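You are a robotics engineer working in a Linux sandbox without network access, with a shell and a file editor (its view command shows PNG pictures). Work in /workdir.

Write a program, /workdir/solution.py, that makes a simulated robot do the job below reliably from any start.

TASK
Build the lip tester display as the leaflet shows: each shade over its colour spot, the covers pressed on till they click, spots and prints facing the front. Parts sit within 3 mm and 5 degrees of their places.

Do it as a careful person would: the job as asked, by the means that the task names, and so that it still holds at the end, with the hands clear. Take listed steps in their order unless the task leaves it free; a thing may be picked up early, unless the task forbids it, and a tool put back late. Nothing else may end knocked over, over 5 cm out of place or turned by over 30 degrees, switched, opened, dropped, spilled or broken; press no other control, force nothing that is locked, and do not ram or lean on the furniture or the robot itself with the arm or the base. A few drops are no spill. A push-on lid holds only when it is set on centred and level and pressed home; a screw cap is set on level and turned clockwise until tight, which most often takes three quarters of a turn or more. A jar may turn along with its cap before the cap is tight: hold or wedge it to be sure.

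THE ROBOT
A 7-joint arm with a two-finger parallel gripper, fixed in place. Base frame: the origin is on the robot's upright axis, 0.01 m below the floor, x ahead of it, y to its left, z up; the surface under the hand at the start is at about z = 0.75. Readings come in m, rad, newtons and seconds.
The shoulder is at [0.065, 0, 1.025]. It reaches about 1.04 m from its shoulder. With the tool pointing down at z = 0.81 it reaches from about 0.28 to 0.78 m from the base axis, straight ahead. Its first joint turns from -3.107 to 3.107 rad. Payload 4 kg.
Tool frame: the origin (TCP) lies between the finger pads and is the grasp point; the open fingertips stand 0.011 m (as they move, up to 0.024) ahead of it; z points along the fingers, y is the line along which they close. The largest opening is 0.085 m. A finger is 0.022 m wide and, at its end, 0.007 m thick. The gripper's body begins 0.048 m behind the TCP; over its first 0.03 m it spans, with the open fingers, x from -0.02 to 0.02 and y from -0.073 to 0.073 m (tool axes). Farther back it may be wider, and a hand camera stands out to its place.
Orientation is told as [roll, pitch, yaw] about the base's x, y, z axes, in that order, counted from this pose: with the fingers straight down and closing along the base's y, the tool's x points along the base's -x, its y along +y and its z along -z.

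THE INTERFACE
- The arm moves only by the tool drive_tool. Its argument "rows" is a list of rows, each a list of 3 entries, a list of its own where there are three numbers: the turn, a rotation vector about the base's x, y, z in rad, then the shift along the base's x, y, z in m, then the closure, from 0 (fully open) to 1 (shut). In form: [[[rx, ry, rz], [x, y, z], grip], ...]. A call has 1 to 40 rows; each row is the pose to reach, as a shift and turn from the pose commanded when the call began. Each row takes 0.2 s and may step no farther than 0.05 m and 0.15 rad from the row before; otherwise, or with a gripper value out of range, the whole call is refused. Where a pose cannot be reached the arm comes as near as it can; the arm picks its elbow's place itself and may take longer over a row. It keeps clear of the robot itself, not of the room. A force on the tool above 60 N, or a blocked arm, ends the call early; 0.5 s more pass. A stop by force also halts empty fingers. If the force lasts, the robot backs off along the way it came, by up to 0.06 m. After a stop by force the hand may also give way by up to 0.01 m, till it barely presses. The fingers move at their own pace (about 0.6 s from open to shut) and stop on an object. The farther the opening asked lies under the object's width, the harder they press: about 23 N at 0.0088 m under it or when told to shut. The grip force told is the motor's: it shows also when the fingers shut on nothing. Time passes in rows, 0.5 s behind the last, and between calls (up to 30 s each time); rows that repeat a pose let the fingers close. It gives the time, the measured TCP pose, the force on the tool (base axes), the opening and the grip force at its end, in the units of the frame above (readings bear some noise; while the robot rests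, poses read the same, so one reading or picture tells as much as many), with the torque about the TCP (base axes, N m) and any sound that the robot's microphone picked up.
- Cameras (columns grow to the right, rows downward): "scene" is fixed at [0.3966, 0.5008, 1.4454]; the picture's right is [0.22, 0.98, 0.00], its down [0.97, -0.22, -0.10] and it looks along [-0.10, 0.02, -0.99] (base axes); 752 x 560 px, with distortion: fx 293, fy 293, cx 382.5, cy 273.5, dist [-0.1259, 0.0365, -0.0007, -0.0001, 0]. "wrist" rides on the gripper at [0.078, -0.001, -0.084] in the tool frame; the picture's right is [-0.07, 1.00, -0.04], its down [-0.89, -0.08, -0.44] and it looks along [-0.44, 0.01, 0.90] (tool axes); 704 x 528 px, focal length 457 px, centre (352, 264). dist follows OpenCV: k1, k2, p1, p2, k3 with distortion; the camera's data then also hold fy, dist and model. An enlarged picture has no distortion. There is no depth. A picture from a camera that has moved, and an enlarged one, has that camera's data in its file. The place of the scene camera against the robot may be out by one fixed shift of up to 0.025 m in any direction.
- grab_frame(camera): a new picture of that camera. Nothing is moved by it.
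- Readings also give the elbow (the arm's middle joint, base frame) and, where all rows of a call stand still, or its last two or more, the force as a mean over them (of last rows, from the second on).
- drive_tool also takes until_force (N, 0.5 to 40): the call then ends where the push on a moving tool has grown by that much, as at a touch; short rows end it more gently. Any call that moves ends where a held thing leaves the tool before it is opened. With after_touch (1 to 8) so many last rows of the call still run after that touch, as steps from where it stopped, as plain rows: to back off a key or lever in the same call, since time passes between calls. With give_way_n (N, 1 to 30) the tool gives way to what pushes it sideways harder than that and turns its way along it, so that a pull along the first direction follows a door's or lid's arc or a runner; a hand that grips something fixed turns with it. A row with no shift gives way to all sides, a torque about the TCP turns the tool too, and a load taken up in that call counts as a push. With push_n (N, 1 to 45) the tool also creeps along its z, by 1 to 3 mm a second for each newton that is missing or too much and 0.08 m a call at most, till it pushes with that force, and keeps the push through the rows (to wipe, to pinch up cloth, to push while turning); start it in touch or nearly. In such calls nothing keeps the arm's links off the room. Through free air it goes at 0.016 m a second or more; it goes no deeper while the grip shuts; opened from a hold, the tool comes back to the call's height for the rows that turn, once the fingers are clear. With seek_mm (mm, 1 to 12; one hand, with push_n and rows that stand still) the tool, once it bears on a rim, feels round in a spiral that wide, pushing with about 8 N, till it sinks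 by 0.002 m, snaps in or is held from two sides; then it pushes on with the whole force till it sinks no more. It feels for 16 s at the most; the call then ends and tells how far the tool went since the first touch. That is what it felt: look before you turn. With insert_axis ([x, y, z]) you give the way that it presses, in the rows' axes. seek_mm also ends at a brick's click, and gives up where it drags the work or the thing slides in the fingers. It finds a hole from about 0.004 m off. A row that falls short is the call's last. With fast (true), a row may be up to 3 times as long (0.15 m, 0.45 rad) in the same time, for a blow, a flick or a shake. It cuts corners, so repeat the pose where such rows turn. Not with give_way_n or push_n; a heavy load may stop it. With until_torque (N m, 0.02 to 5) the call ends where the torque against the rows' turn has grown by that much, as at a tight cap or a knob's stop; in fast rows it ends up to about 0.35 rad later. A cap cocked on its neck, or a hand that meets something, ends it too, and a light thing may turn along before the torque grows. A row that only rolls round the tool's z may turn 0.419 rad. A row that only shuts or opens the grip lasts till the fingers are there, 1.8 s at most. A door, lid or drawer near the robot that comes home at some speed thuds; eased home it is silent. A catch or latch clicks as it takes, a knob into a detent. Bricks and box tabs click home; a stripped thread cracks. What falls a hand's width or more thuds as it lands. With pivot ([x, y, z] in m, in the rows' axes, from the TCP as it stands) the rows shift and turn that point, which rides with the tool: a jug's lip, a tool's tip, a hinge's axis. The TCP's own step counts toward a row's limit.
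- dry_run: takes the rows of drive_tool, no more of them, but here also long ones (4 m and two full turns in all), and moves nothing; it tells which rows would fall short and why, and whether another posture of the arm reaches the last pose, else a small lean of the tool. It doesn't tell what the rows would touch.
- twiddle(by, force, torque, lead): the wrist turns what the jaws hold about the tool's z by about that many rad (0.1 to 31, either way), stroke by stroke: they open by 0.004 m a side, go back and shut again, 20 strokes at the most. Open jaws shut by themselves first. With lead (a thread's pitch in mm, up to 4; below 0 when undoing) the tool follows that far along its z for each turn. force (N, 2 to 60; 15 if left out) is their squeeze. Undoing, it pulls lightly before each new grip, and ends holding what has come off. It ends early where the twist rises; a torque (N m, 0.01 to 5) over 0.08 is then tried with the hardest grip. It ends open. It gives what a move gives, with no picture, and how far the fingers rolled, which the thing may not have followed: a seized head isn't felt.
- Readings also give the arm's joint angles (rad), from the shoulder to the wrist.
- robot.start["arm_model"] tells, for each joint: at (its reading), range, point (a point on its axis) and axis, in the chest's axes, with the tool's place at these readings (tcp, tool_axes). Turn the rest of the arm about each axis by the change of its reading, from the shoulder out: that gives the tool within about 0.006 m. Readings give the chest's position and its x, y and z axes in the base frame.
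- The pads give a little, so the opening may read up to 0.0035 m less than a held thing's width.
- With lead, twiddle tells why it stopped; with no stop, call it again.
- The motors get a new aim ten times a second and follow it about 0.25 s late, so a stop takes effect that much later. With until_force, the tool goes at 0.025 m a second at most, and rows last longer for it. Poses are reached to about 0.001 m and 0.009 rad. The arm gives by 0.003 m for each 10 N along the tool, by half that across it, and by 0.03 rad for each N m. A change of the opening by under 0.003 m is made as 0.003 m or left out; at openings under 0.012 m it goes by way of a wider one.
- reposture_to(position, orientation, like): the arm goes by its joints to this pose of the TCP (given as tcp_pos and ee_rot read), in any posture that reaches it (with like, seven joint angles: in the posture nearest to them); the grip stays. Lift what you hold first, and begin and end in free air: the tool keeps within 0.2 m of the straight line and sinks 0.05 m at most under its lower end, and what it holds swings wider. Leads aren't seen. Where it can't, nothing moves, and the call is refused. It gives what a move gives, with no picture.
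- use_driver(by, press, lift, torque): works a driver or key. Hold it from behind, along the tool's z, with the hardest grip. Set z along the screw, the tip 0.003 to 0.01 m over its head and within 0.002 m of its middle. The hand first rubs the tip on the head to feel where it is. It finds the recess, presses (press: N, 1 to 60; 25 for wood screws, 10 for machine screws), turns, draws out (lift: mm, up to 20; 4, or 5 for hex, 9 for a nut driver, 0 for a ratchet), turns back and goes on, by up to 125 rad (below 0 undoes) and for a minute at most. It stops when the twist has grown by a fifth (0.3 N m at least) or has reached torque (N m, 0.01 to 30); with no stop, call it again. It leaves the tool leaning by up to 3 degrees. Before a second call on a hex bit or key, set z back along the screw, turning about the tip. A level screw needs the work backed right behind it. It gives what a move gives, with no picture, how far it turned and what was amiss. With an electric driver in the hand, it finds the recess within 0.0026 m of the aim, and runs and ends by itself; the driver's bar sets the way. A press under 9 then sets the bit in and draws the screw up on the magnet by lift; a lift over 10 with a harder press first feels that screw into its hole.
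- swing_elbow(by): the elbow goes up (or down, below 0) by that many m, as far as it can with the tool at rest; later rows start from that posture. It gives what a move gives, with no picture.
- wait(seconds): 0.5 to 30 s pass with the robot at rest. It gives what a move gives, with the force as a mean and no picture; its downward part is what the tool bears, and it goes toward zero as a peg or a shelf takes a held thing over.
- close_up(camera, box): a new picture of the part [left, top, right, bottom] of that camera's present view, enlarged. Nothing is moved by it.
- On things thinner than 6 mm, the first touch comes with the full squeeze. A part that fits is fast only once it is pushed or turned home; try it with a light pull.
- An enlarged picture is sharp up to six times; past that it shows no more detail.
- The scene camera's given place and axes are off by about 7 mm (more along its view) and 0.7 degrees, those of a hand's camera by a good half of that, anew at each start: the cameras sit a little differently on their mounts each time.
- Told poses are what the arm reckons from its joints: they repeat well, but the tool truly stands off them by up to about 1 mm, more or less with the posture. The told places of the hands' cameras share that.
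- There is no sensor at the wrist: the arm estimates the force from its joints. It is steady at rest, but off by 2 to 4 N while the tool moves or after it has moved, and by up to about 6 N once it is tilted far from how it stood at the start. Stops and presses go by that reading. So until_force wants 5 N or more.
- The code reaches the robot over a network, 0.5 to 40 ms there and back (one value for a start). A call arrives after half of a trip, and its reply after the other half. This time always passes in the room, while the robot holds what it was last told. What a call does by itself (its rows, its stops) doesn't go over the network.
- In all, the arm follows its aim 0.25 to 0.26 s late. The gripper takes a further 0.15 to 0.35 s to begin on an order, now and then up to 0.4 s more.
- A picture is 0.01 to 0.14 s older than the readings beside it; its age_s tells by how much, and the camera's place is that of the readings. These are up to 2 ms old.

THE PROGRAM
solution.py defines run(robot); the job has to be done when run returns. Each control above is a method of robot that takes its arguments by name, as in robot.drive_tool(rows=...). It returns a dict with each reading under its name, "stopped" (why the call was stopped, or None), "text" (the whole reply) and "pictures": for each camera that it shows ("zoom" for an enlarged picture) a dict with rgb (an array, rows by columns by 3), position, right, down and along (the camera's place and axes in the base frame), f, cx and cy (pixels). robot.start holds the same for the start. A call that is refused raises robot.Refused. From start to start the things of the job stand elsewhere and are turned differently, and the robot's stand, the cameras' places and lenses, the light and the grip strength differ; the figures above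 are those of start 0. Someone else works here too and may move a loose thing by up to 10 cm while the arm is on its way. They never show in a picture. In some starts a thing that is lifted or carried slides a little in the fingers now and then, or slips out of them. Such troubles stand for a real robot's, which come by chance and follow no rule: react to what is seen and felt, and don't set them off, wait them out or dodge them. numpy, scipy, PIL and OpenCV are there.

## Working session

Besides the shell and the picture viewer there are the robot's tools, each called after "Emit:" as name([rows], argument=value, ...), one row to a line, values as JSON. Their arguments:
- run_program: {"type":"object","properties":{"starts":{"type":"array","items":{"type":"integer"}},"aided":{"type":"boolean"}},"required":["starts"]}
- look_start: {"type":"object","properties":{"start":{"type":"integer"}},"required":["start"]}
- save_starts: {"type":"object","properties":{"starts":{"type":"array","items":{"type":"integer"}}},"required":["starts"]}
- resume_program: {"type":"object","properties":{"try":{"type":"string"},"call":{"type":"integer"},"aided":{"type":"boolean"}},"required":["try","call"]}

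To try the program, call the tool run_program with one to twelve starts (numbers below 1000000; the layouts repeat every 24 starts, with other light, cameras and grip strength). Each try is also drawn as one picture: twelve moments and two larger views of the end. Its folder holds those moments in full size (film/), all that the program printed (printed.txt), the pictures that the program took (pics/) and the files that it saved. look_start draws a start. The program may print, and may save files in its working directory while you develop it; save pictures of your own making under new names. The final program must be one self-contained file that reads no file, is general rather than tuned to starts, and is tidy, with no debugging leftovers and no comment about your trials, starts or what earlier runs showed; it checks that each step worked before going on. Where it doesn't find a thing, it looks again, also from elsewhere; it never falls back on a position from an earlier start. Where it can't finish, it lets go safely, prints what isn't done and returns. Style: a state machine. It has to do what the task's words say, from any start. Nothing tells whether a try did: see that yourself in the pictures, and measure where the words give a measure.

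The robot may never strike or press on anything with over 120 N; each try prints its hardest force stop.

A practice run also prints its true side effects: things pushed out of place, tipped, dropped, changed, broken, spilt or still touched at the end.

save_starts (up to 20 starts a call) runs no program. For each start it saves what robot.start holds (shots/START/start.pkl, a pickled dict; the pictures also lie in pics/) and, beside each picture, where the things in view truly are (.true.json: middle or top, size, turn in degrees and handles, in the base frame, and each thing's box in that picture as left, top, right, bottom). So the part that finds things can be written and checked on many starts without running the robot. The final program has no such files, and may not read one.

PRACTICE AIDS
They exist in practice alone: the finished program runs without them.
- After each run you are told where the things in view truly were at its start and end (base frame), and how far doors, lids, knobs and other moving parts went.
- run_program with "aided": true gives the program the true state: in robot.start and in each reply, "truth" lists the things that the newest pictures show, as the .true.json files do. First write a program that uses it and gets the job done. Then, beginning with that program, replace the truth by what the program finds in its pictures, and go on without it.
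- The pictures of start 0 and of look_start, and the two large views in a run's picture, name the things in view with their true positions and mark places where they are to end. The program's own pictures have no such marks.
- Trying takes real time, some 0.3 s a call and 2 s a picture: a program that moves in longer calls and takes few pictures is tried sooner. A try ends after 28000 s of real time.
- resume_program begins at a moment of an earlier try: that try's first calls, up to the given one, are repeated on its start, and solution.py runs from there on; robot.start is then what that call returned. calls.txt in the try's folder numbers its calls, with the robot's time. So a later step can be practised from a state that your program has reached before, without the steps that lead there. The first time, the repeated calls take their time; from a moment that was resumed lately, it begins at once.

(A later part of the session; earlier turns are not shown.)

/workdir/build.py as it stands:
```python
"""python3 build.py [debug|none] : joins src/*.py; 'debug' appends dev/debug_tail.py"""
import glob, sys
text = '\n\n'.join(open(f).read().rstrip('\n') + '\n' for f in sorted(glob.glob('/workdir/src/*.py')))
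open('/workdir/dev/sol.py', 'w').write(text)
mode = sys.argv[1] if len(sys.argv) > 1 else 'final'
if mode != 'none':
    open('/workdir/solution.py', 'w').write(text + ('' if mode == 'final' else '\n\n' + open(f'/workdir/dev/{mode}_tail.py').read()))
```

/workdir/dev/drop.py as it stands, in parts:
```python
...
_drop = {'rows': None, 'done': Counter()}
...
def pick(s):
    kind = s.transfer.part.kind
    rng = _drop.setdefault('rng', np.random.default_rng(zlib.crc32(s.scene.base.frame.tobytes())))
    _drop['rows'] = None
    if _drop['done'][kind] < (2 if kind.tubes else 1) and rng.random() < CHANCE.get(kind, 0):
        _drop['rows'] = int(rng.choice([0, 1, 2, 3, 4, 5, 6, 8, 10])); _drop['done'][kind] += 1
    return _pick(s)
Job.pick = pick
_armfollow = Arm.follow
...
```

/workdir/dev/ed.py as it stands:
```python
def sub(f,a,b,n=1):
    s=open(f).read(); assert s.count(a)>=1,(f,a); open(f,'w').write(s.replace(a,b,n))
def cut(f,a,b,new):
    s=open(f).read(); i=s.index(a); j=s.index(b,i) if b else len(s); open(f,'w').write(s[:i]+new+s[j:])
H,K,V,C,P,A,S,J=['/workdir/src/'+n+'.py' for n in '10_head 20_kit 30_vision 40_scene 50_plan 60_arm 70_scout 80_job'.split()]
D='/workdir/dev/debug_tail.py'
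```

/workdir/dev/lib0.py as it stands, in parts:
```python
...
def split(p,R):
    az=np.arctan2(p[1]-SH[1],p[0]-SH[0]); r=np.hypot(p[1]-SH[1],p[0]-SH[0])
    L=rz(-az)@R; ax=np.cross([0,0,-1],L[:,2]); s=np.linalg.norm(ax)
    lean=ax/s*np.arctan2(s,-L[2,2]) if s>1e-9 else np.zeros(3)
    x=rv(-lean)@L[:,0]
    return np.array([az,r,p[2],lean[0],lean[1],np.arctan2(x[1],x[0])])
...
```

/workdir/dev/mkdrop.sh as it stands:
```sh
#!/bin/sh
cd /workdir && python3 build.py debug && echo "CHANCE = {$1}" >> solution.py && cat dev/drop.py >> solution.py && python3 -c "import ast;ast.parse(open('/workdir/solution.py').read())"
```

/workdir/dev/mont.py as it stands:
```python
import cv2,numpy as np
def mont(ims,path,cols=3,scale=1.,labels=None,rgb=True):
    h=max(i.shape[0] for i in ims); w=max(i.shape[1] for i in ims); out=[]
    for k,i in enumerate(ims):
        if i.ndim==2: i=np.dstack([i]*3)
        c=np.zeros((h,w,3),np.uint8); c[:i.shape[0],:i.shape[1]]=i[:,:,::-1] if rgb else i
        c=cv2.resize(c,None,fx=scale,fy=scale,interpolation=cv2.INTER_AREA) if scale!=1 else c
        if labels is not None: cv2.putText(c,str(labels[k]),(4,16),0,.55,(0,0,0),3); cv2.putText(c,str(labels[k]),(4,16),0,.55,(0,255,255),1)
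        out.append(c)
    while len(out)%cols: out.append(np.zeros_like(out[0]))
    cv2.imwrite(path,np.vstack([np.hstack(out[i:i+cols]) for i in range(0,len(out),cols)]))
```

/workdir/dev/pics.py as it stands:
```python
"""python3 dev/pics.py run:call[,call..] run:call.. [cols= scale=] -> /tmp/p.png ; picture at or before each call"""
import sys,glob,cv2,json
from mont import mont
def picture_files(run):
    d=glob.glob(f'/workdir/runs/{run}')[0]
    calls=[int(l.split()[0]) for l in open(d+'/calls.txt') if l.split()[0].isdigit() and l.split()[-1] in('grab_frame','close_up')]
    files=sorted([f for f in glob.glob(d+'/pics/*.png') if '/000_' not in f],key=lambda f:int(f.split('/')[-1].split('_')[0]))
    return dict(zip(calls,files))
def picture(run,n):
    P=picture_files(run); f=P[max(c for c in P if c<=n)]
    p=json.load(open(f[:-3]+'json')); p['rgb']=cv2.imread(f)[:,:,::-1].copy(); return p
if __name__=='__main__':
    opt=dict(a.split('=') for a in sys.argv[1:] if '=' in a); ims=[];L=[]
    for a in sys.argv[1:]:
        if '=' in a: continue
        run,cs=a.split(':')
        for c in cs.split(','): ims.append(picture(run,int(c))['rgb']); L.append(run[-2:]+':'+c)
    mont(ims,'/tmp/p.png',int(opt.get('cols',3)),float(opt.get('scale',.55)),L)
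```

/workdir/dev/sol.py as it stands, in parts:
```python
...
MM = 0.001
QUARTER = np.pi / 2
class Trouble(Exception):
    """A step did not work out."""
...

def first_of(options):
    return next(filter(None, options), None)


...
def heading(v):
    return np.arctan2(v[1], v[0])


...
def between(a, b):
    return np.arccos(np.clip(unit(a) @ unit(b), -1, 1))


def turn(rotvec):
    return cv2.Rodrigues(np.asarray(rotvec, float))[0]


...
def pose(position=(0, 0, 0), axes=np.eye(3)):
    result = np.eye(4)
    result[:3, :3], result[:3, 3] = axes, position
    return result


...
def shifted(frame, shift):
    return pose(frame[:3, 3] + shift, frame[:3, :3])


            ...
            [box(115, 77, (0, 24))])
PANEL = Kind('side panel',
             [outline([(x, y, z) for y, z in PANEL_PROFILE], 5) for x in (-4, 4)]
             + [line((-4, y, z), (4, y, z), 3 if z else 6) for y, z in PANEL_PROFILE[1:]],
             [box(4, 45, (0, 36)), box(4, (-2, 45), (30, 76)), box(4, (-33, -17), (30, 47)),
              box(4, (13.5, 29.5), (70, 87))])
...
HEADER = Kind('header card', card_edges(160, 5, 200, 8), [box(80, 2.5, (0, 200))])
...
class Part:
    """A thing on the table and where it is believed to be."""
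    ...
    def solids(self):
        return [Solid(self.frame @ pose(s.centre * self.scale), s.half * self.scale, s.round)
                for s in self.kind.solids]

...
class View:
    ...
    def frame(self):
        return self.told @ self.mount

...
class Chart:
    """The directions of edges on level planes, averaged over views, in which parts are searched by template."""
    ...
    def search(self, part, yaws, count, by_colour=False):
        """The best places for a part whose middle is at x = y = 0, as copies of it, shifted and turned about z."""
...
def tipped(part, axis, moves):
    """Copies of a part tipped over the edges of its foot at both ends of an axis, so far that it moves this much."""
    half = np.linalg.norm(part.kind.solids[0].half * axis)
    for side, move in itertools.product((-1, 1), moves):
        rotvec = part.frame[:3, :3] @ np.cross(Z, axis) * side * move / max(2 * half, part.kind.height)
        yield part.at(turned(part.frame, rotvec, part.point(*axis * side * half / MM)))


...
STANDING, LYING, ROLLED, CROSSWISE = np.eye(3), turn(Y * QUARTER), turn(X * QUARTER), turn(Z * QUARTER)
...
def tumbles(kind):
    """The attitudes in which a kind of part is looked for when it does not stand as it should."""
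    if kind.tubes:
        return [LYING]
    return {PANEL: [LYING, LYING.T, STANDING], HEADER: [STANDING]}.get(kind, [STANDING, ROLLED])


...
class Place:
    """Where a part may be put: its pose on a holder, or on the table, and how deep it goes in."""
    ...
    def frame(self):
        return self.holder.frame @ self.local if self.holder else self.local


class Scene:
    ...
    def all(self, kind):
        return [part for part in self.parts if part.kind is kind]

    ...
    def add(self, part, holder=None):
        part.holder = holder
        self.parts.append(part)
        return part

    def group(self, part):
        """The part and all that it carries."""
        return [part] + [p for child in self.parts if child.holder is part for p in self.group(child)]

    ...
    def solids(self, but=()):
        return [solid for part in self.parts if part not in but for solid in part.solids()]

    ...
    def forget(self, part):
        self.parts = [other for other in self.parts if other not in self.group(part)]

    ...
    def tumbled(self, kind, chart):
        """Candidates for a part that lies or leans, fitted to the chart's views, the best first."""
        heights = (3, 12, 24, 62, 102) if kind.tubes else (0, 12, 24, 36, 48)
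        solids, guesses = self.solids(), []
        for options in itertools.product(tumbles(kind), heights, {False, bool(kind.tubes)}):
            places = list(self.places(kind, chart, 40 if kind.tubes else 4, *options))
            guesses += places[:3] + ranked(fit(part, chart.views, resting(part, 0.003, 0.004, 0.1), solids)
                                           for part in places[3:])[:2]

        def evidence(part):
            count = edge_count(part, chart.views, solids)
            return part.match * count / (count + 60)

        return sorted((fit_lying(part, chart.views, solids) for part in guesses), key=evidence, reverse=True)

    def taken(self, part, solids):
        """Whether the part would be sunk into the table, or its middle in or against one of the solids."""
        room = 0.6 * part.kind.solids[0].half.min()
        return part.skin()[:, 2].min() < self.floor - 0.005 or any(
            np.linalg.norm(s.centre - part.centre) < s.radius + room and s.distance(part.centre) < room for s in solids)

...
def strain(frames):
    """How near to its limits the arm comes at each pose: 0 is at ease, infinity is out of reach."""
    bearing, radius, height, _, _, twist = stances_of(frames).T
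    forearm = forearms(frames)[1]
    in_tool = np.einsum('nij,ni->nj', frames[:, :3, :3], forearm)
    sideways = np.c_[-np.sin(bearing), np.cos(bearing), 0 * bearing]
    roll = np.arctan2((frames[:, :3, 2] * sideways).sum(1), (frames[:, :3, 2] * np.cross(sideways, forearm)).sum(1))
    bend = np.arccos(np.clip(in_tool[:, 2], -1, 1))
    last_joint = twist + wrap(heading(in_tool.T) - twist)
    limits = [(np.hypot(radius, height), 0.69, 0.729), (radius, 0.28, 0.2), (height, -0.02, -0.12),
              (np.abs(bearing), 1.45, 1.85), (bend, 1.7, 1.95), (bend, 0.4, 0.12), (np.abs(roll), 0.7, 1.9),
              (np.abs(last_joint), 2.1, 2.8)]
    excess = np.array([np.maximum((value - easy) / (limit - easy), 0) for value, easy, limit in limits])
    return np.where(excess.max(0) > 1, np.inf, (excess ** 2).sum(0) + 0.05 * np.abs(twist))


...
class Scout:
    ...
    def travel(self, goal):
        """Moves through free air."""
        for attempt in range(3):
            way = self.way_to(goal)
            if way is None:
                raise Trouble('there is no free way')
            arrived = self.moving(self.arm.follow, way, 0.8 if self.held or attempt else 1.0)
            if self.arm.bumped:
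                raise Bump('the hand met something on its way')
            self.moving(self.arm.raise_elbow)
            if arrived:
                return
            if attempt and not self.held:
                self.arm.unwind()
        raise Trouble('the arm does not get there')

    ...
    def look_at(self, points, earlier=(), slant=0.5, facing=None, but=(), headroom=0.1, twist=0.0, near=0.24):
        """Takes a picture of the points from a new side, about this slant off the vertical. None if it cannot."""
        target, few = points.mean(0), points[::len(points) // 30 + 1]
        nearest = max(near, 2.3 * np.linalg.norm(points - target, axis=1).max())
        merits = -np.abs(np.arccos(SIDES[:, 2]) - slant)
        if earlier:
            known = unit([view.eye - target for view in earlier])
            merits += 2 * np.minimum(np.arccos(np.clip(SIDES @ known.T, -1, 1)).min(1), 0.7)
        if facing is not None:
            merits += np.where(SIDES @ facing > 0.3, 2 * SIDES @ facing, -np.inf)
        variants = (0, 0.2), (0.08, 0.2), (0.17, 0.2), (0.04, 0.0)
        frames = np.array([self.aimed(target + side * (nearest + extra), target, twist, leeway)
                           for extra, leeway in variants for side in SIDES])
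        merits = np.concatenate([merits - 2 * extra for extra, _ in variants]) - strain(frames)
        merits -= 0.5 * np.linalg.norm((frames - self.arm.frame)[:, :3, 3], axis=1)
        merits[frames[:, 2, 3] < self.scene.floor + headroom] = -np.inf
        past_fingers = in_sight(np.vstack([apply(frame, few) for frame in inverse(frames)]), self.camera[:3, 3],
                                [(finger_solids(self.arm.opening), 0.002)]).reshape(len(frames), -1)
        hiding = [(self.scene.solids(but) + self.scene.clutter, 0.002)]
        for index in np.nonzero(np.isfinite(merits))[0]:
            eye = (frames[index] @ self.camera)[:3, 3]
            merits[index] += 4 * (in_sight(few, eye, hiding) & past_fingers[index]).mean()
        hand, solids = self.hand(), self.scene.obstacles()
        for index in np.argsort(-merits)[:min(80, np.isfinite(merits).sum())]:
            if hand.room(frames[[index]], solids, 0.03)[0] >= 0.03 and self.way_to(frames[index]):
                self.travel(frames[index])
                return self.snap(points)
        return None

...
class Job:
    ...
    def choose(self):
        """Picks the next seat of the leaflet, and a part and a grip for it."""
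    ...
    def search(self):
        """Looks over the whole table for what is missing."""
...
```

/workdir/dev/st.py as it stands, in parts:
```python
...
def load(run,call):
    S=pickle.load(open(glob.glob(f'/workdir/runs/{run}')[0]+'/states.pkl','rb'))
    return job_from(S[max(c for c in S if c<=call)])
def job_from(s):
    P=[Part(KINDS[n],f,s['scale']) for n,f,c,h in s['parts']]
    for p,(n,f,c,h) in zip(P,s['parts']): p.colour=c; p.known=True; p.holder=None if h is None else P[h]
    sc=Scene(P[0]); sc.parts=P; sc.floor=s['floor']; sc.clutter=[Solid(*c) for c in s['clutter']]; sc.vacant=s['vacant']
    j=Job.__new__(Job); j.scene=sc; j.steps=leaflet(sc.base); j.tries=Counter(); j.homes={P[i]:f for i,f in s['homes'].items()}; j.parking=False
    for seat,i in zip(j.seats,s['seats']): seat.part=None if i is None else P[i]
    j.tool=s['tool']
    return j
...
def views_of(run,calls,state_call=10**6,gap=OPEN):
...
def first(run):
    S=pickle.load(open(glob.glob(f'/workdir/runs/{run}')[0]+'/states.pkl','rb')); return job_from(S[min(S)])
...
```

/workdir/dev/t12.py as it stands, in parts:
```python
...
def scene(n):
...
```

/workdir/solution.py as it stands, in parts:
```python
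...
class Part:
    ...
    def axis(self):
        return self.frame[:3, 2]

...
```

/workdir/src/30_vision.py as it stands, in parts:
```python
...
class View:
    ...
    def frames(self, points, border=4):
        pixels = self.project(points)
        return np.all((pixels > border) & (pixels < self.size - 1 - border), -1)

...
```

```bash
cd /workdir/dev && export OMP_NUM_THREADS=1 && cat > /tmp/e.py <<'E'
from ed import *
sub(P,"""    limits = [(np.hypot(radius, height), 0.69, 0.729), (radius, 0.28, 0.2), (height, -0.02, -0.12),
""","""    span = np.hypot(radius, height)
    limits = [(span, 0.69, 0.729), (span, 0.31, 0.265), (radius, 0.28, 0.2), (height, -0.02, -0.12),
""")
sub(H,"""def first_of(""",'''class OutOfReach(Trouble):
    """The arm stopped short of a pose."""


def first_of(''')
sub(S,"raise Trouble('the arm does not get there')","raise OutOfReach('the arm does not get there')")
sub(S,"""                self.travel(frames[index])
""","""                with suppress(OutOfReach):
                    self.travel(frames[index])
""")
sub(C,"""    return {PANEL: [LYING, LYING.T, STANDING], HEADER: [STANDING]}.get(kind, [STANDING, ROLLED])
""","""    if kind is PANEL:
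        return [turn(Y * lean) for lean in (QUARTER, -QUARTER, 0, 0.35, -0.35, 0.65, -0.65)]
    return [STANDING] if kind is HEADER else [STANDING, ROLLED]
""")
E
PYTHONPATH=$PYTHONPATH:. python3 /tmp/e.py && python3 ../build.py none; cat lost.py; cat t40.py; sed -n '/^class Chart/,$p' ../src/30_vision.py; grep -n "^def " ../src/30_vision.py
```

```text
"""recorded cases of lying lipsticks and glosses with their true places"""
from st import *
import re,os
def cases():
    out=[]
    for d in sorted(glob.glob('/workdir/runs/0[34]*')):
        if not os.path.exists(d+'/states.pkl') or not any('calib' in l for l in open(d+'/log.txt')): continue
        L=list(open(d+'/log.txt')); run=d.split('/')[-1]
        for i,l in enumerate(L):
            m=re.search(r'TROUBLE \w+ the (lipstick|lip gloss) slipped',l)
            if not m: continue
            k=m.group(1); lo=next(x for x in L[i:] if 'look_over' in x); at=re.findall(r"' ?%s', \[([^\]]*)\]"%k,lo)
            if not at: continue
            c=[int(x) for x in at[-1].split(',')]; n=int(lo[:4]); p=np.array(re.search(r'\[([^\]]*)\]',L[i-1]).group(1).split(),float)*MM
            out.append((run,int(l[:4]),k,c,int(l[:4])+1,n,(p-.3,p+.3)))
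            nxt=next((x for x in L[i:] if 'CHOOSE' in x or re.search(r'follow display base  1\d',x)),'')
            if 'follow' in nxt: out.append((run,int(l[:4]),k,c,int(nxt[:4])-21,int(nxt[:4]),WORK_AREA))
    return out
def setup(case):
    run,state,k,c,a,b,area=case; c=np.array(c)*MM
    S=pickle.load(open(f'/workdir/runs/{run}/states.pkl','rb')); sc=job_from(S[min(x for x in S if x>state)]).scene
    for p in sc.all(KINDS[k]):
        if np.linalg.norm(p.centre-c)<.02: sc.forget(p)
    return sc,KINDS[k],c,views_of(run,range(a,b+1)),area
if __name__=='__main__':
    res=[]
    for case in cases()[int(sys.argv[1])::2]:
        sc,kind,c,V,area=setup(case); ch=Chart(V,*area,.002,sc.leaflets); so=sc.solids(); rows=[]
        for h,col in itertools.product((3,12,24,62,102),(False,True)):
            P=list(sc.places(kind,ch,40,LYING,h,col))
            for i,p in enumerate(P): p.score,p.rank=p.match,i
            for p in P[:3]+ranked(fit(p,V,resting(p,.003,.004,.1),so) for p in P[3:])[:2]:
                q=fit_lying(p,V,so); rows.append((q.frame,q.match,p.score,p.rank,h,col,np.linalg.norm(q.centre-c)))
        res.append((case,rows))
    pickle.dump(res,open(f'/tmp/lost{sys.argv[1]}.pkl','wb'))
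import pickle,numpy as np
D=pickle.load(open('/tmp/lostF.pkl','rb'))
def rank(F,key,keep):
    seen=[]
    for i in np.argsort(-key):
        if F[i,10] or not keep[i] or any(np.linalg.norm(F[i,11:]-s)<.008 for s in seen): continue
        if F[i,5]<.008: return len(seen)
        seen.append(F[i,11:])
    return '-'
for case,n,F in sorted(D,key=lambda d:d[0][:2]):
    m,score,rk,h,col,err,nv,ne,sup,cd,taken=F.T[:11]; t=np.nonzero(err<.008)[0]; T=t[m[t].argmax()] if len(t) else None; A=m>-1
    print(case[0][-12:],case[1],case[2][-3:],n,'-' if T is None else 'm%.2f nv%d ne%d sup%.0f cd%.2f'%(m[T],nv[T],ne[T],sup[T]*1e3,cd[T]),'|',
      rank(F,m,A),rank(F,m,sup<.008),rank(F,m*ne/(ne+60),sup<.008),rank(F,m*ne/(ne+60)-cd,sup<.008),rank(F,(m-.25)*ne**.5,sup<.008))
print([rank(F,F[:,0]*F[:,7]/(F[:,7]+60),F[:,0]>-1) for _,_,F in sorted(D,key=lambda d:d[0][:2])])
class Chart:
    """The directions of edges on level planes, averaged over views, in which parts are searched by template."""

    def __init__(self, views, low, high, cell, ignored=()):
        self.views, self.low, self.cell, self.ignored = views, np.array(low[:2], float), cell, ignored
        self.size = tuple(int(n) for n in np.ceil((np.array(high[:2]) - self.low) / cell))
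        self.layers = {}

    def pictures(self, height):
        return (view.from_above(np.r_[self.low, height], self.cell, self.size, self.ignored) for view in self.views)

    def layer(self, height):
        key = round(height / 0.002)
        if key not in self.layers:
            total, count = 0, 0
            for view, (tones, valid) in zip(self.views, self.pictures(height)):
                dx, dy = (cv2.Sobel(tones, cv2.CV_32F, i, 1 - i, scale=1 / 8) for i in (1, 0))
                xx, yy, xy = (np.einsum('ijk,ijk->ij', a, b) for a, b in ((dx, dx), (dy, dy), (dx, dy)))
                valid = cv2.erode(valid, np.ones((3, 3))).astype(np.float32)
                total = total + np.dstack([xx - yy, 2 * xy]) * (valid / (xx + yy + (3 + view.grain) ** 2))[..., None]
                count = count + valid
            self.layers[key] = (total / (count + 0.3)[..., None]).astype(np.float32)
        return self.layers[key]

    def outline_scores(self, part, yaws):
        """For each yaw, how well the part's level edges fit at each cell."""
        points, directions = part.edges(Z * 100)
        places, directions = apply(part.frame, points * part.scale), directions @ part.frame[:3, :3].T
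        keep = (np.abs(directions[:, 2]) < 0.1) & (places[:, 2] > part.skin()[:, 2].min() + 0.003)
        places, directions = places[keep], directions[keep]
        half = int(np.linalg.norm(places[:, :2], axis=1).max() / self.cell) + 2
        heights = places[:, 2].round(4)
        layers = {h: cv2.copyMakeBorder(self.layer(h), *[half] * 4, cv2.BORDER_CONSTANT) for h in set(heights)}
        for yaw in yaws:
            cells = np.round((places @ turn(Z * yaw).T)[:, :2] / self.cell).astype(int) + half
            angle = 2 * (np.arctan2(directions[:, 1], directions[:, 0]) + yaw)
            score = 0
            for height, layer in layers.items():
                template, mine = np.zeros((2 * half + 1, 2 * half + 1, 2), np.float32), heights == height
                np.add.at(template, (cells[mine, 1], cells[mine, 0]), -np.c_[np.cos(angle), np.sin(angle)][mine])
                score = score + cv2.matchTemplate(layer, template / len(places), cv2.TM_CCORR)
            yield score

    def stripe_scores(self, part, yaws):
        """For each yaw, how far a patch the size of the lying tube stands out in colour from all round it."""
        tones, valid = zip(*self.pictures(part.centre[2]))
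        tones = sum(t * v[..., None] for t, v in zip(tones, valid)) / np.maximum(sum(valid), 1)[..., None]
        tones -= 0.8 * tones.mean(2, keepdims=True)
        length, radius = np.array([part.kind.height / 2, part.kind.solids[0].half[0]]) * part.scale / self.cell
        half = int(length + 2 * radius)
        y, x = np.mgrid[-half:half + 1, -half:half + 1]
        covered = cv2.erode(np.uint8(sum(valid) > 1), np.ones((half, half)))
        for yaw in yaws:
            along, across = (x * np.cos(yaw) + y * np.sin(yaw)) / length, (y * np.cos(yaw) - x * np.sin(yaw)) / radius
            middle = (np.abs(along) < 0.8) & (np.abs(across) < 0.8)
            around = [(np.abs(along) < 0.8) & (np.abs(across - side) < 0.35) for side in (-1.45, 1.45)]
            around += [(np.abs(along - side) < 0.15) & (np.abs(across) < 0.8) for side in (-1.15, 1.15)]
            steps = np.array([cv2.filter2D(tones, -1, middle / middle.sum() - patch / patch.sum()) for patch in around])
            steps = (steps * (BLUISH if part.kind is COVER else unit(steps.sum(0)))).sum(3)
            yield covered * (steps[:2].min(0) + steps.min(0))

    def search(self, part, yaws, count, by_colour=False):
        """The best places for a part whose middle is at x = y = 0, as copies of it, shifted and turned about z."""
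        best, best_yaw = np.zeros(self.size[::-1], np.float32), np.zeros(self.size[::-1])
        scores = self.stripe_scores if by_colour else self.outline_scores
        for yaw, score in zip(yaws, scores(part, yaws)):
            best_yaw[score > best] = yaw
            best = np.maximum(best, score)
        found = []
        for _ in range(count):
            _, score, _, (i, j) = cv2.minMaxLoc(best)
            if score <= 0:
                break
            place = np.r_[self.low + np.array([i, j]) * self.cell, 0]
            found.append(part.at(pose(place, turn(Z * best_yaw[j, i])) @ part.frame))
            found[-1].match = score
            cv2.circle(best, (i, j), int(0.012 / self.cell), 0, -1)
        return found
84:def in_sight(points, eye, groups):
97:def freedom(shifts=(), turns=()):
102:def resting(part, slack=0.005, rise=0.0003, lean=0.0):
107:def edge_equations(part, view, points, directions, reach):
117:def visible_edges(part, views, solids):
129:def edge_count(part, views, solids):
133:def agreement(part, sightings):
144:def fit(part, views, ways, solids=(), reach=0.004, sizing=0.0, mounting=0.0):
178:def end_agreement(part, views, solids):
186:def firmness(tube, view):
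```

```bash
cd /workdir/dev && export OMP_NUM_THREADS=1 && cat > t42.py <<'E'
"""recorded cases of fallen panels"""
from st import *
import re,os
def cases():
    out=[]
    for d in sorted(glob.glob('/workdir/runs/0[34]*')):
        if not os.path.exists(d+'/states.pkl') or not os.path.exists(d+'/pics'): continue
        L=list(open(d+'/log.txt')); run=d.split('/')[-1]
        for i,l in enumerate(L):
            if not re.search(r'TROUBLE \w+ the side panel slipped',l): continue
            lo=next(x for x in L[i:] if 'look_over' in x); at=[a for a in eval(lo[lo.index('['):]) if a[0]=='ide panel']
            if not at: continue
            p=np.array(re.search(r'\[([^\]]*)\]',L[i-1]).group(1).split(),float)*MM
            out.append((run,int(l[:4]),int(lo[:4]),at[-1],(p-.3,p+.3)))
    return out
if __name__=='__main__':
  for run,a,b,at,area in cases()[int(sys.argv[1])::2]:
    S=pickle.load(open(f'/workdir/runs/{run}/states.pkl','rb')); sc=job_from(S[min(x for x in S if x>a)]).scene; c=np.array(at[1])*MM
    for p in sc.all(PANEL):
        if np.linalg.norm(p.centre-c)<.012 or not p.upright: sc.forget(p)
    V=views_of(run,range(a+1,b+1)); t=time.time(); R=[p for p in sc.tumbled(PANEL,Chart(V,*area,.003,sc.leaflets)) if not sc.taken(p,sc.solids())]
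    d=lambda p:'m%.2f e%.0f tilt%.0f yaw%.0f'%(p.match,np.linalg.norm(p.centre-c)*1e3,np.degrees(between(p.axis,Z)),np.degrees(heading(p.frame[:3,0])))
    print(run,at[1:],'%.0fs'%(time.time()-t),'| top',[d(p) for p in R[:3]],'| true',[(i,d(p)) for i,p in enumerate(R) if np.linalg.norm(p.centre-c)<.008][:2],flush=True)
E
(timeout 550 python3 t42.py 0 > /tmp/a.txt 2>&1 & timeout 550 python3 t42.py 1 > /tmp/b.txt 2>&1; wait); cat /tmp/a.txt /tmp/b.txt; python3 pics.py 044_start140:165,167,169 044_start146:161,163,165 cols=3 scale=0.6
```

```text
043_start54 ([673, 298, 753], -168.0, 90) 72s | top ['m0.76 e1 tilt90 yaw-96', 'm0.75 e1 tilt90 yaw-96', 'm0.75 e1 tilt90 yaw-95'] | true [(0, 'm0.76 e1 tilt90 yaw-96'), (1, 'm0.75 e1 tilt90 yaw-96')]
044_start141 ([143, 616, 790], 80.0, 63) 74s | top ['m0.75 e2 tilt63 yaw79', 'm0.75 e2 tilt63 yaw79', 'm0.56 e197 tilt36 yaw-106'] | true [(0, 'm0.75 e2 tilt63 yaw79'), (1, 'm0.75 e2 tilt63 yaw79')]
044_start147 ([663, 92, 759], -159.0, 90) 71s | top ['m0.65 e1 tilt90 yaw-151', 'm0.64 e1 tilt90 yaw-147', 'm0.64 e1 tilt90 yaw-148'] | true [(0, 'm0.65 e1 tilt90 yaw-151'), (1, 'm0.64 e1 tilt90 yaw-147')]
044_start140 ([570, 445, 796], -28.0, 34) 76s | top ['m0.55 e201 tilt37 yaw-171', 'm0.47 e66 tilt26 yaw155', 'm0.50 e201 tilt45 yaw-171'] | true []
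044_start146 ([351, 688, 800], -143.0, 22) 76s | top ['m0.43 e75 tilt34 yaw-148', 'm0.43 e76 tilt34 yaw-148', 'm0.42 e76 tilt34 yaw-148'] | true [(65, 'm0.29 e6 tilt4 yaw-119')]
```

View /tmp/p.png

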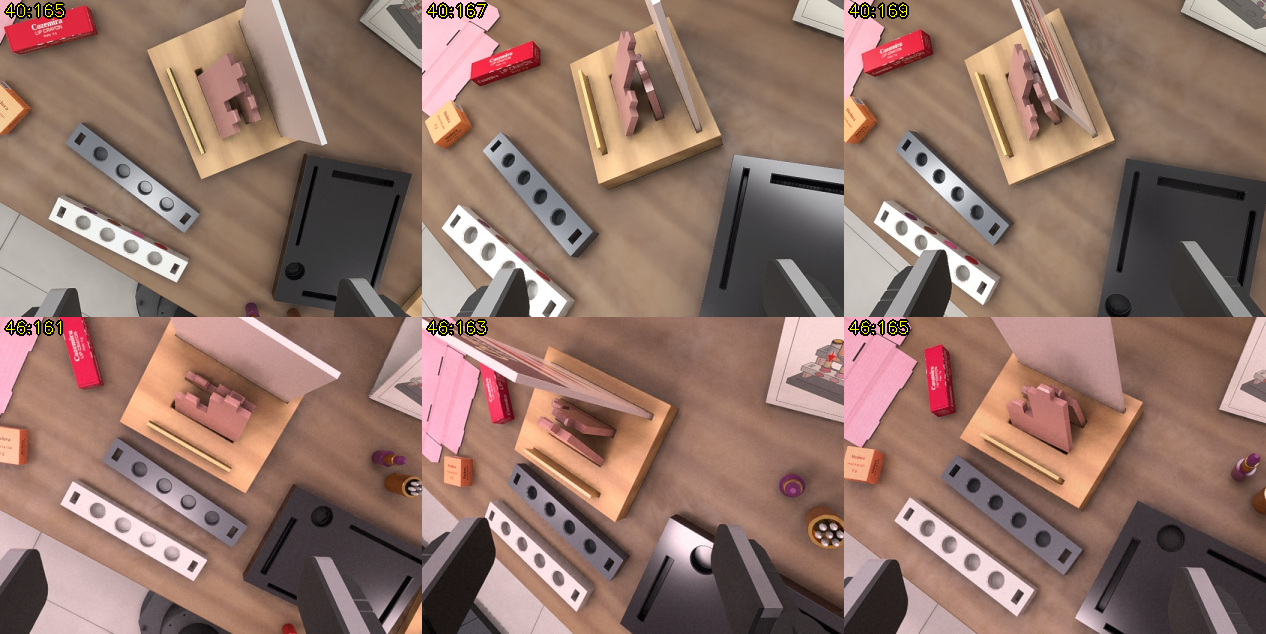

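```bash
cd /workdir && python3 - <<'E'
import glob,re,os
n=0;picks=0
for d in sorted(glob.glob('runs/*')):
    f=d+'/log.txt'
    if not os.path.exists(f): continue
    L=list(open(f))
    if not any('calib' in l or ' base ' in l for l in L[:5]): continue
    p=sum('picked' in l for l in L)
    if not p: continue
    n+=1; picks+=p; last=None; k=0
    for i,l in enumerate(L):
        if 'picked' in l: last=l; k+=1
        if 'TROUBLE' in l and 'slipped' in l and not any('DROP' in x for x in L[max(0,i-3):i]):
            lo=next((x for x in L[i:] if 'look_over' in x),'')
            try: dt=int(l[5:9])-int(last[5:9])
            except: dt='?'
            print(d[5:],'pick',k,'dt',dt,re.sub(r' slipped out.*','',l[18:].strip()),'|',lo[24:].strip()[:75])
print(n,picks)
E
```

```text
020_start0 pick 2 dt 27 pick the lipstick bar | []
020_start2 pick 4 dt 2 carry the gloss bar | []
020_start2 pick 5 dt 9 carry the gloss bar | []
021_start0 pick 10 dt 2 carry the lip gloss | [('lip gloss', [634, 178, 775], -76.0, 90)]
021_start2 pick 2 dt 28 pick the lipstick bar | []
031_start53 pick 13 dt 43 pick the cover | []
031_start58 pick 8 dt 1 carry the lipstick | [(' lipstick', [456, 280, 752], 165.0, 90)]
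031_start58 pick 11 dt 2 carry the lipstick | [(' lipstick', [116, 432, 752], 147.0, 90)]
031_start58 pick 22 dt 25 pick the header card | []
031_start71 pick 3 dt 2 carry the lipstick bar | [('stick bar', [395, 724, 759], 109.0, 180)]
032_start73 pick 3 dt 28 pick the lipstick bar | []
032_start74 pick 4 dt 30 pick the gloss bar | []
034_start98 pick 18 dt 23 carry the price strip | 
039_start109 pick 17 dt 46 pick the cover | []
044_start142 pick 17 dt 2 carry the lip gloss | [('lip gloss', [652, 98, 756], 113.0, 90)]
044_start142 pick 20 dt 2 carry the lip gloss | [('lip gloss', [649, 129, 756], 41.0, 90)]
044_start142 pick 26 dt 2 carry the cover | []
78 1173
```

```bash
cd /workdir/dev && export OMP_NUM_THREADS=1 && cat > /tmp/e.py <<'E'
from ed import *
sub(C,"""    if kind is PANEL:
        return [turn(Y * lean) for lean in (QUARTER, -QUARTER, 0, 0.35, -0.35, 0.65, -0.65)]
    return [STANDING] if kind is HEADER else [STANDING, ROLLED]
""","""    return {PANEL: [LYING, LYING.T, STANDING], HEADER: [STANDING]}.get(kind, [STANDING, ROLLED])
""")
sub(C,"""        solids, guesses = self.solids(), []
""","""        mouths = [Part(kind, shifted(origin.frame, Z * (origin.depth - 0.005)), self.scale)
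                  for lifted, origin in self.origins if lifted is kind is PANEL and origin.depth]
        guesses = [leaning for part in mouths for leaning in tipped(part, X, np.arange(0.02, 0.07, 0.01))]
        solids = self.solids()
""")
E
PYTHONPATH=$PYTHONPATH:. python3 /tmp/e.py && python3 ../build.py none; cat > /tmp/t.py <<'E'
from t42 import *
for run,a,b,at,area in [c for c in cases() if c[0][-3:]==sys.argv[1]]:
    S=pickle.load(open(f'/workdir/runs/{run}/states.pkl','rb')); j=job_from(S[min(x for x in S if x>a)]); sc=j.scene; c=np.array(at[1])*MM
    j0=first(run)
    for p in sc.all(PANEL): sc.forget(p)
    j0.jostled=False; j0.choose(); other=[p for p in j0.scene.all(PANEL) if p is not j0.part][0]; sc.add(other,sc.rack)
    sc.origins=[(PANEL,Place(sc.rack,j0.part.frame))]
    V=views_of(run,range(a+1,b+1)); t=time.time(); R=[p for p in sc.tumbled(PANEL,Chart(V,*area,.003,sc.leaflets)) if not sc.taken(p,sc.solids())]
    d=lambda p:'m%.2f e%.0f tilt%.0f yaw%.0f'%(p.match,np.linalg.norm(p.centre-c)*1e3,np.degrees(between(p.axis,Z)),np.degrees(heading(p.frame[:3,0])))
    print(run,at[1:],'%.0fs'%(time.time()-t),'| top',[d(p) for p in R[:3]],'| true',[(i,d(p)) for i,p in enumerate(R) if np.linalg.norm(p.centre-c)<.008][:2],flush=True)
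    sc.add(R[0],sc.rack).known=True; j.jostled=False; r=j.choose(); print(r.__name__)
    if r==j.approach: T=j.transfer; print(T.part is other,'cost %.1f'%T.cost,T.grip.width,'tilt %.0f'%np.degrees(between(T.grip.frame[:3,2],-Z)),j.parking, T.grip.frame[:3,3])
E
(PYTHONPATH=$PYTHONPATH:. python3 /tmp/t.py 140 & PYTHONPATH=$PYTHONPATH:. python3 /tmp/t.py 146; wait)
```

```text
044_start140 ([570, 445, 796], -28.0, 34) 26s | top ['m0.88 e3 tilt34 yaw-27', 'm0.87 e3 tilt34 yaw-27', 'm0.87 e3 tilt34 yaw-27'] | true [(0, 'm0.88 e3 tilt34 yaw-27'), (1, 'm0.87 e3 tilt34 yaw-27')]
044_start146 ([351, 688, 800], -143.0, 22) 27s | top ['m0.85 e1 tilt22 yaw-143', 'm0.85 e1 tilt22 yaw-143', 'm0.76 e1 tilt23 yaw-144'] | true [(0, 'm0.85 e1 tilt22 yaw-143'), (1, 'm0.85 e1 tilt22 yaw-143')]
approach
False cost 1.8 0.049290840626013376 tilt 40 False [0.007 0.023 0.078]
approach
False cost 3.4 0.04565925620359173 tilt 40 False [-0.022  0.021  0.074]
```

```bash
cd /workdir && python3 - <<'E'
s=open('dev/drop.py').read()
s=s.replace("(2 if kind.tubes else 1)","(2 if kind.tubes or kind is PANEL else 1)")
s=s.replace("; _drop['done'][kind] += 1\n","; _drop['done'][kind] += 1\n        if kind is PANEL: _drop['rows'] = (1, 5)[_drop['done'][kind] - 1]\n")
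s=s.replace("    if _drop['done'][kind] <","    if (kind is not PANEL or s.transfer.part.axis[2] > .99) and _drop['done'][kind] <")
open('dev/drop.py','w').write(s)
E
sh dev/mkdrop.sh "PANEL:1, LIPSTICK_BAR:.3, GLOSS_BAR:.3"; grep -c . solution.py; grep -n "DROP\|clear\|TROUBLE\|CHOOSE lip\|study lip" runs/044_start142/log.txt | cut -c1-150 | head -60
```

```text
2095
19:  87  150   study lipstick bar [331.5 333.7 741.5] [[55.0, 11.0, 3.0], [76.0, 34.0, 40.0], [49.0, 27.0, 13.0], [55.0, 23.0, 39.0]] err[-0.5  0.7  0
36: 150  255   study lip gloss [644.7 179.3 776.6] [168.0, 135.0, 49.0] err[-0.3  0.3 -0.4] yaw - tilt 0
38: 152  257   study lip gloss [665.4 144.8 776.5] [148.5, 86.0, 88.0] err[-0.6 -0.2 -0.5] yaw - tilt 0
40: 154  258   study lip gloss [686.5 110.5 776.6] [146.0, 72.0, 21.0] err[ 0.5 -0.5 -0.4] yaw - tilt 0
42: 156  260   study lip gloss [707.2  76.  776.4] [136.5, 43.0, 22.0] err[ 0.2  0.  -0.6] yaw - tilt 0
43: 156  260   study lipstick [563.8 201.6 765.1] [76.5, 44.5, 53.0] err[-0.2  0.6  0.1] yaw - tilt 0
44: 156  260   study lipstick [640.7 342.5 765. ] [88.0, 57.5, 37.5] err[-0.3 -0.5  0. ] yaw - tilt 0
45: 156  260   study lipstick [619.2 231.8 765.2] [101.0, 34.5, 21.0] err[ 0.2 -0.2  0.2] yaw - tilt 0
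46: 156  260   study lipstick [636.2 402.2 765. ] [140.0, 74.5, 80.0] err[0.2 0.2 0. ] yaw - tilt 0
52: 167  278 NOTE DROP 3 gap 0.0
54: 167  278 TROUBLE carry the side panel slipped out of the fingers -> recover tcp [451.4 503.8 907.8] gap 0.0
91: 214  381 CHOOSE lipstick bar (0, -15, 44)  cost 0.1 width 36 tilt 0 [ 0.   0.  25.4] lean 0
107: 248  441  clear 0.55
108: 248  441 CHOOSE lipstick (60, 0, 5)  cost 0.0 width 20 tilt 0 [ 0.   0.  39.5] lean 0
116: 267  474 CHOOSE lipstick (-60, 0, 5)  cost 0.0 width 20 tilt 0 [ 0.   0.  39.5] lean 0
124: 282  497 CHOOSE lipstick (20, 0, 5)  cost 0.5 width 20 tilt 10 [ 2.5  0.  41. ] lean 0
128: 292  511 NOTE DROP 6 gap 0.0
130: 292  511 TROUBLE carry the lipstick slipped out of the fingers -> recover tcp [484.9 312.4 886.5] gap 0.0
157: 321  580   study lipstick [348.4 295.4 742.9] [172.5, 109.5, 82.5] err[-0.6  0.4 -0.1] yaw - tilt 90
158: 321  580 TROUBLE choose the shades are hard to tell -> recover tcp [362.6 273.1 880. ] gap 84.8
160: 325  585   study lipstick [636.3 402.5 764.9] [147.0, 79.0, 86.5] err[ 0.3  0.5 -0.1] yaw - tilt 0
162: 331  593   study lipstick [348.7 295.3 742.1] [165.5, 110.5, 85.5] err[-0.3  0.3 -0.9] yaw - tilt 90
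163: 331  593 CHOOSE lipstick (-20, 0, 5)  cost 0.5 width 20 tilt 5 [ 1.2  0.  40.4] lean 0
168: 341  608 NOTE DROP 1 gap 0.0
170: 341  608 TROUBLE carry the lipstick slipped out of the fingers -> recover tcp [625.4 397.9 912.1] gap 0.0
197: 357  659   study lipstick [581.6 391.3 743.2] [240.0, 164.0, 202.0] err[-0.4  0.3  0.2] yaw - tilt 90
199: 357  659 CHOOSE lipstick (20, 0, 5) parking cost 0.3 width 20 tilt 90 [-20.2   0.   26.3] lean 90
208: 382  714 CHOOSE lipstick (20, 0, 5)  cost 2.3 width 20 tilt 48 [18.   0.  42.1] lean 0
216: 397  742 CHOOSE lipstick (-20, 0, 5) parking cost 0.3 width 20 tilt 90 [-20.2   0.   26.3] lean 90
249: 428  808 CHOOSE lipstick (-20, 0, 5) parking cost 1.9 width 20 tilt 48 [18.   0.  39.7] lean 0
279: 453  866 CHOOSE lipstick (-20, 0, 5)  cost 0.6 width 20 tilt 0 [ 0.   0.  39.5] lean 0
286: 467  887  clear 0.89
287: 467  887 CHOOSE lip gloss (60, 0, 5)  cost 0.0 width 17 tilt 0 [ 0.   0.  74.1] lean 0
296: 483  909 CHOOSE lip gloss (-60, 0, 5)  cost 0.0 width 17 tilt 0 [ 0.   0.  74.1] lean 0
302: 494  923 NOTE DROP 2 gap 0.0
304: 494  923 TROUBLE carry the lip gloss slipped out of the fingers -> recover tcp [679.5 130.5 985.6] gap 0.0
326: 510  963   study lip gloss [656.   93.  755.9] [218.5, 146.5, 84.5] err[-0.  -0.  -0.1] yaw - tilt 90
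327: 510  963 TROUBLE choose the shades are hard to tell -> recover tcp [715.7  85.  869.4] gap 84.8
330: 516  968   study lip gloss [665.5 144.9 776.9] [154.5, 89.5, 92.0] err[-0.5 -0.1 -0.1] yaw - tilt 0
333: 522  974   study lip gloss [707.3  76.  776.9] [160.0, 40.0, 25.5] err[ 0.3 -0.  -0.1] yaw - tilt 0
335: 528  980   study lip gloss [656.2  93.1 755.7] [222.5, 138.0, 73.0] err[ 0.2  0.1 -0.3] yaw - tilt 90
336: 528  980 CHOOSE lip gloss (-60, 0, 5)  cost 0.8 width 17 tilt 64 [-21.8   0.   70.4] lean 0
342: 537  992 TROUBLE carry the lip gloss slipped out of the fingers -> recover tcp [629.2  77.7 947.2] gap 0.0
363: 549 1025   study lip gloss [652.4  97.8 755.6] [231.0, 144.0, 79.0] err[ 0.4 -0.2 -0.4] yaw - tilt 90
364: 549 1025 CHOOSE lip gloss (-60, 0, 5)  cost 0.7 width 17 tilt 75 [-19.5   0.   66.7] lean 0
371: 564 1051 CHOOSE lip gloss (20, 0, 5)  cost 0.0 width 17 tilt 0 [ 0.   0.  74.1] lean 0
380: 580 1076 CHOOSE lip gloss (-20, 0, 5)  cost 0.0 width 17 tilt 0 [ 0.   0.  74.1] lean 0
387: 589 1088 TROUBLE carry the lip gloss slipped out of the fingers -> recover tcp [624.4 223.3 986.4] gap 0.0
409: 601 1122   study lip gloss [648.6 129.3 756.1] [237.0, 170.0, 203.0] err[-0.4  0.3  0.1] yaw - tilt 90
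410: 601 1122 CHOOSE lip gloss (-20, 0, 5)  cost 1.3 width 17 tilt 64 [21.8  0.  79.9] lean 0
455: 705 1269 NOTE DROP 3 gap 0.0
457: 705 1269 TROUBLE carry the cover slipped out of the fingers -> recover tcp [474.5 152.3 921.1] gap 0.0
498: 742 1369 TROUBLE carry the cover slipped out of the fingers -> recover tcp [479.9 168.7 865.8] gap 0.0
537: 792 1468 NOTE DROP 8 gap 0.0
539: 792 1468 TROUBLE carry the wand cup slipped out of the fingers -> recover tcp [410.2 265.2 894.5] gap 0.0
```

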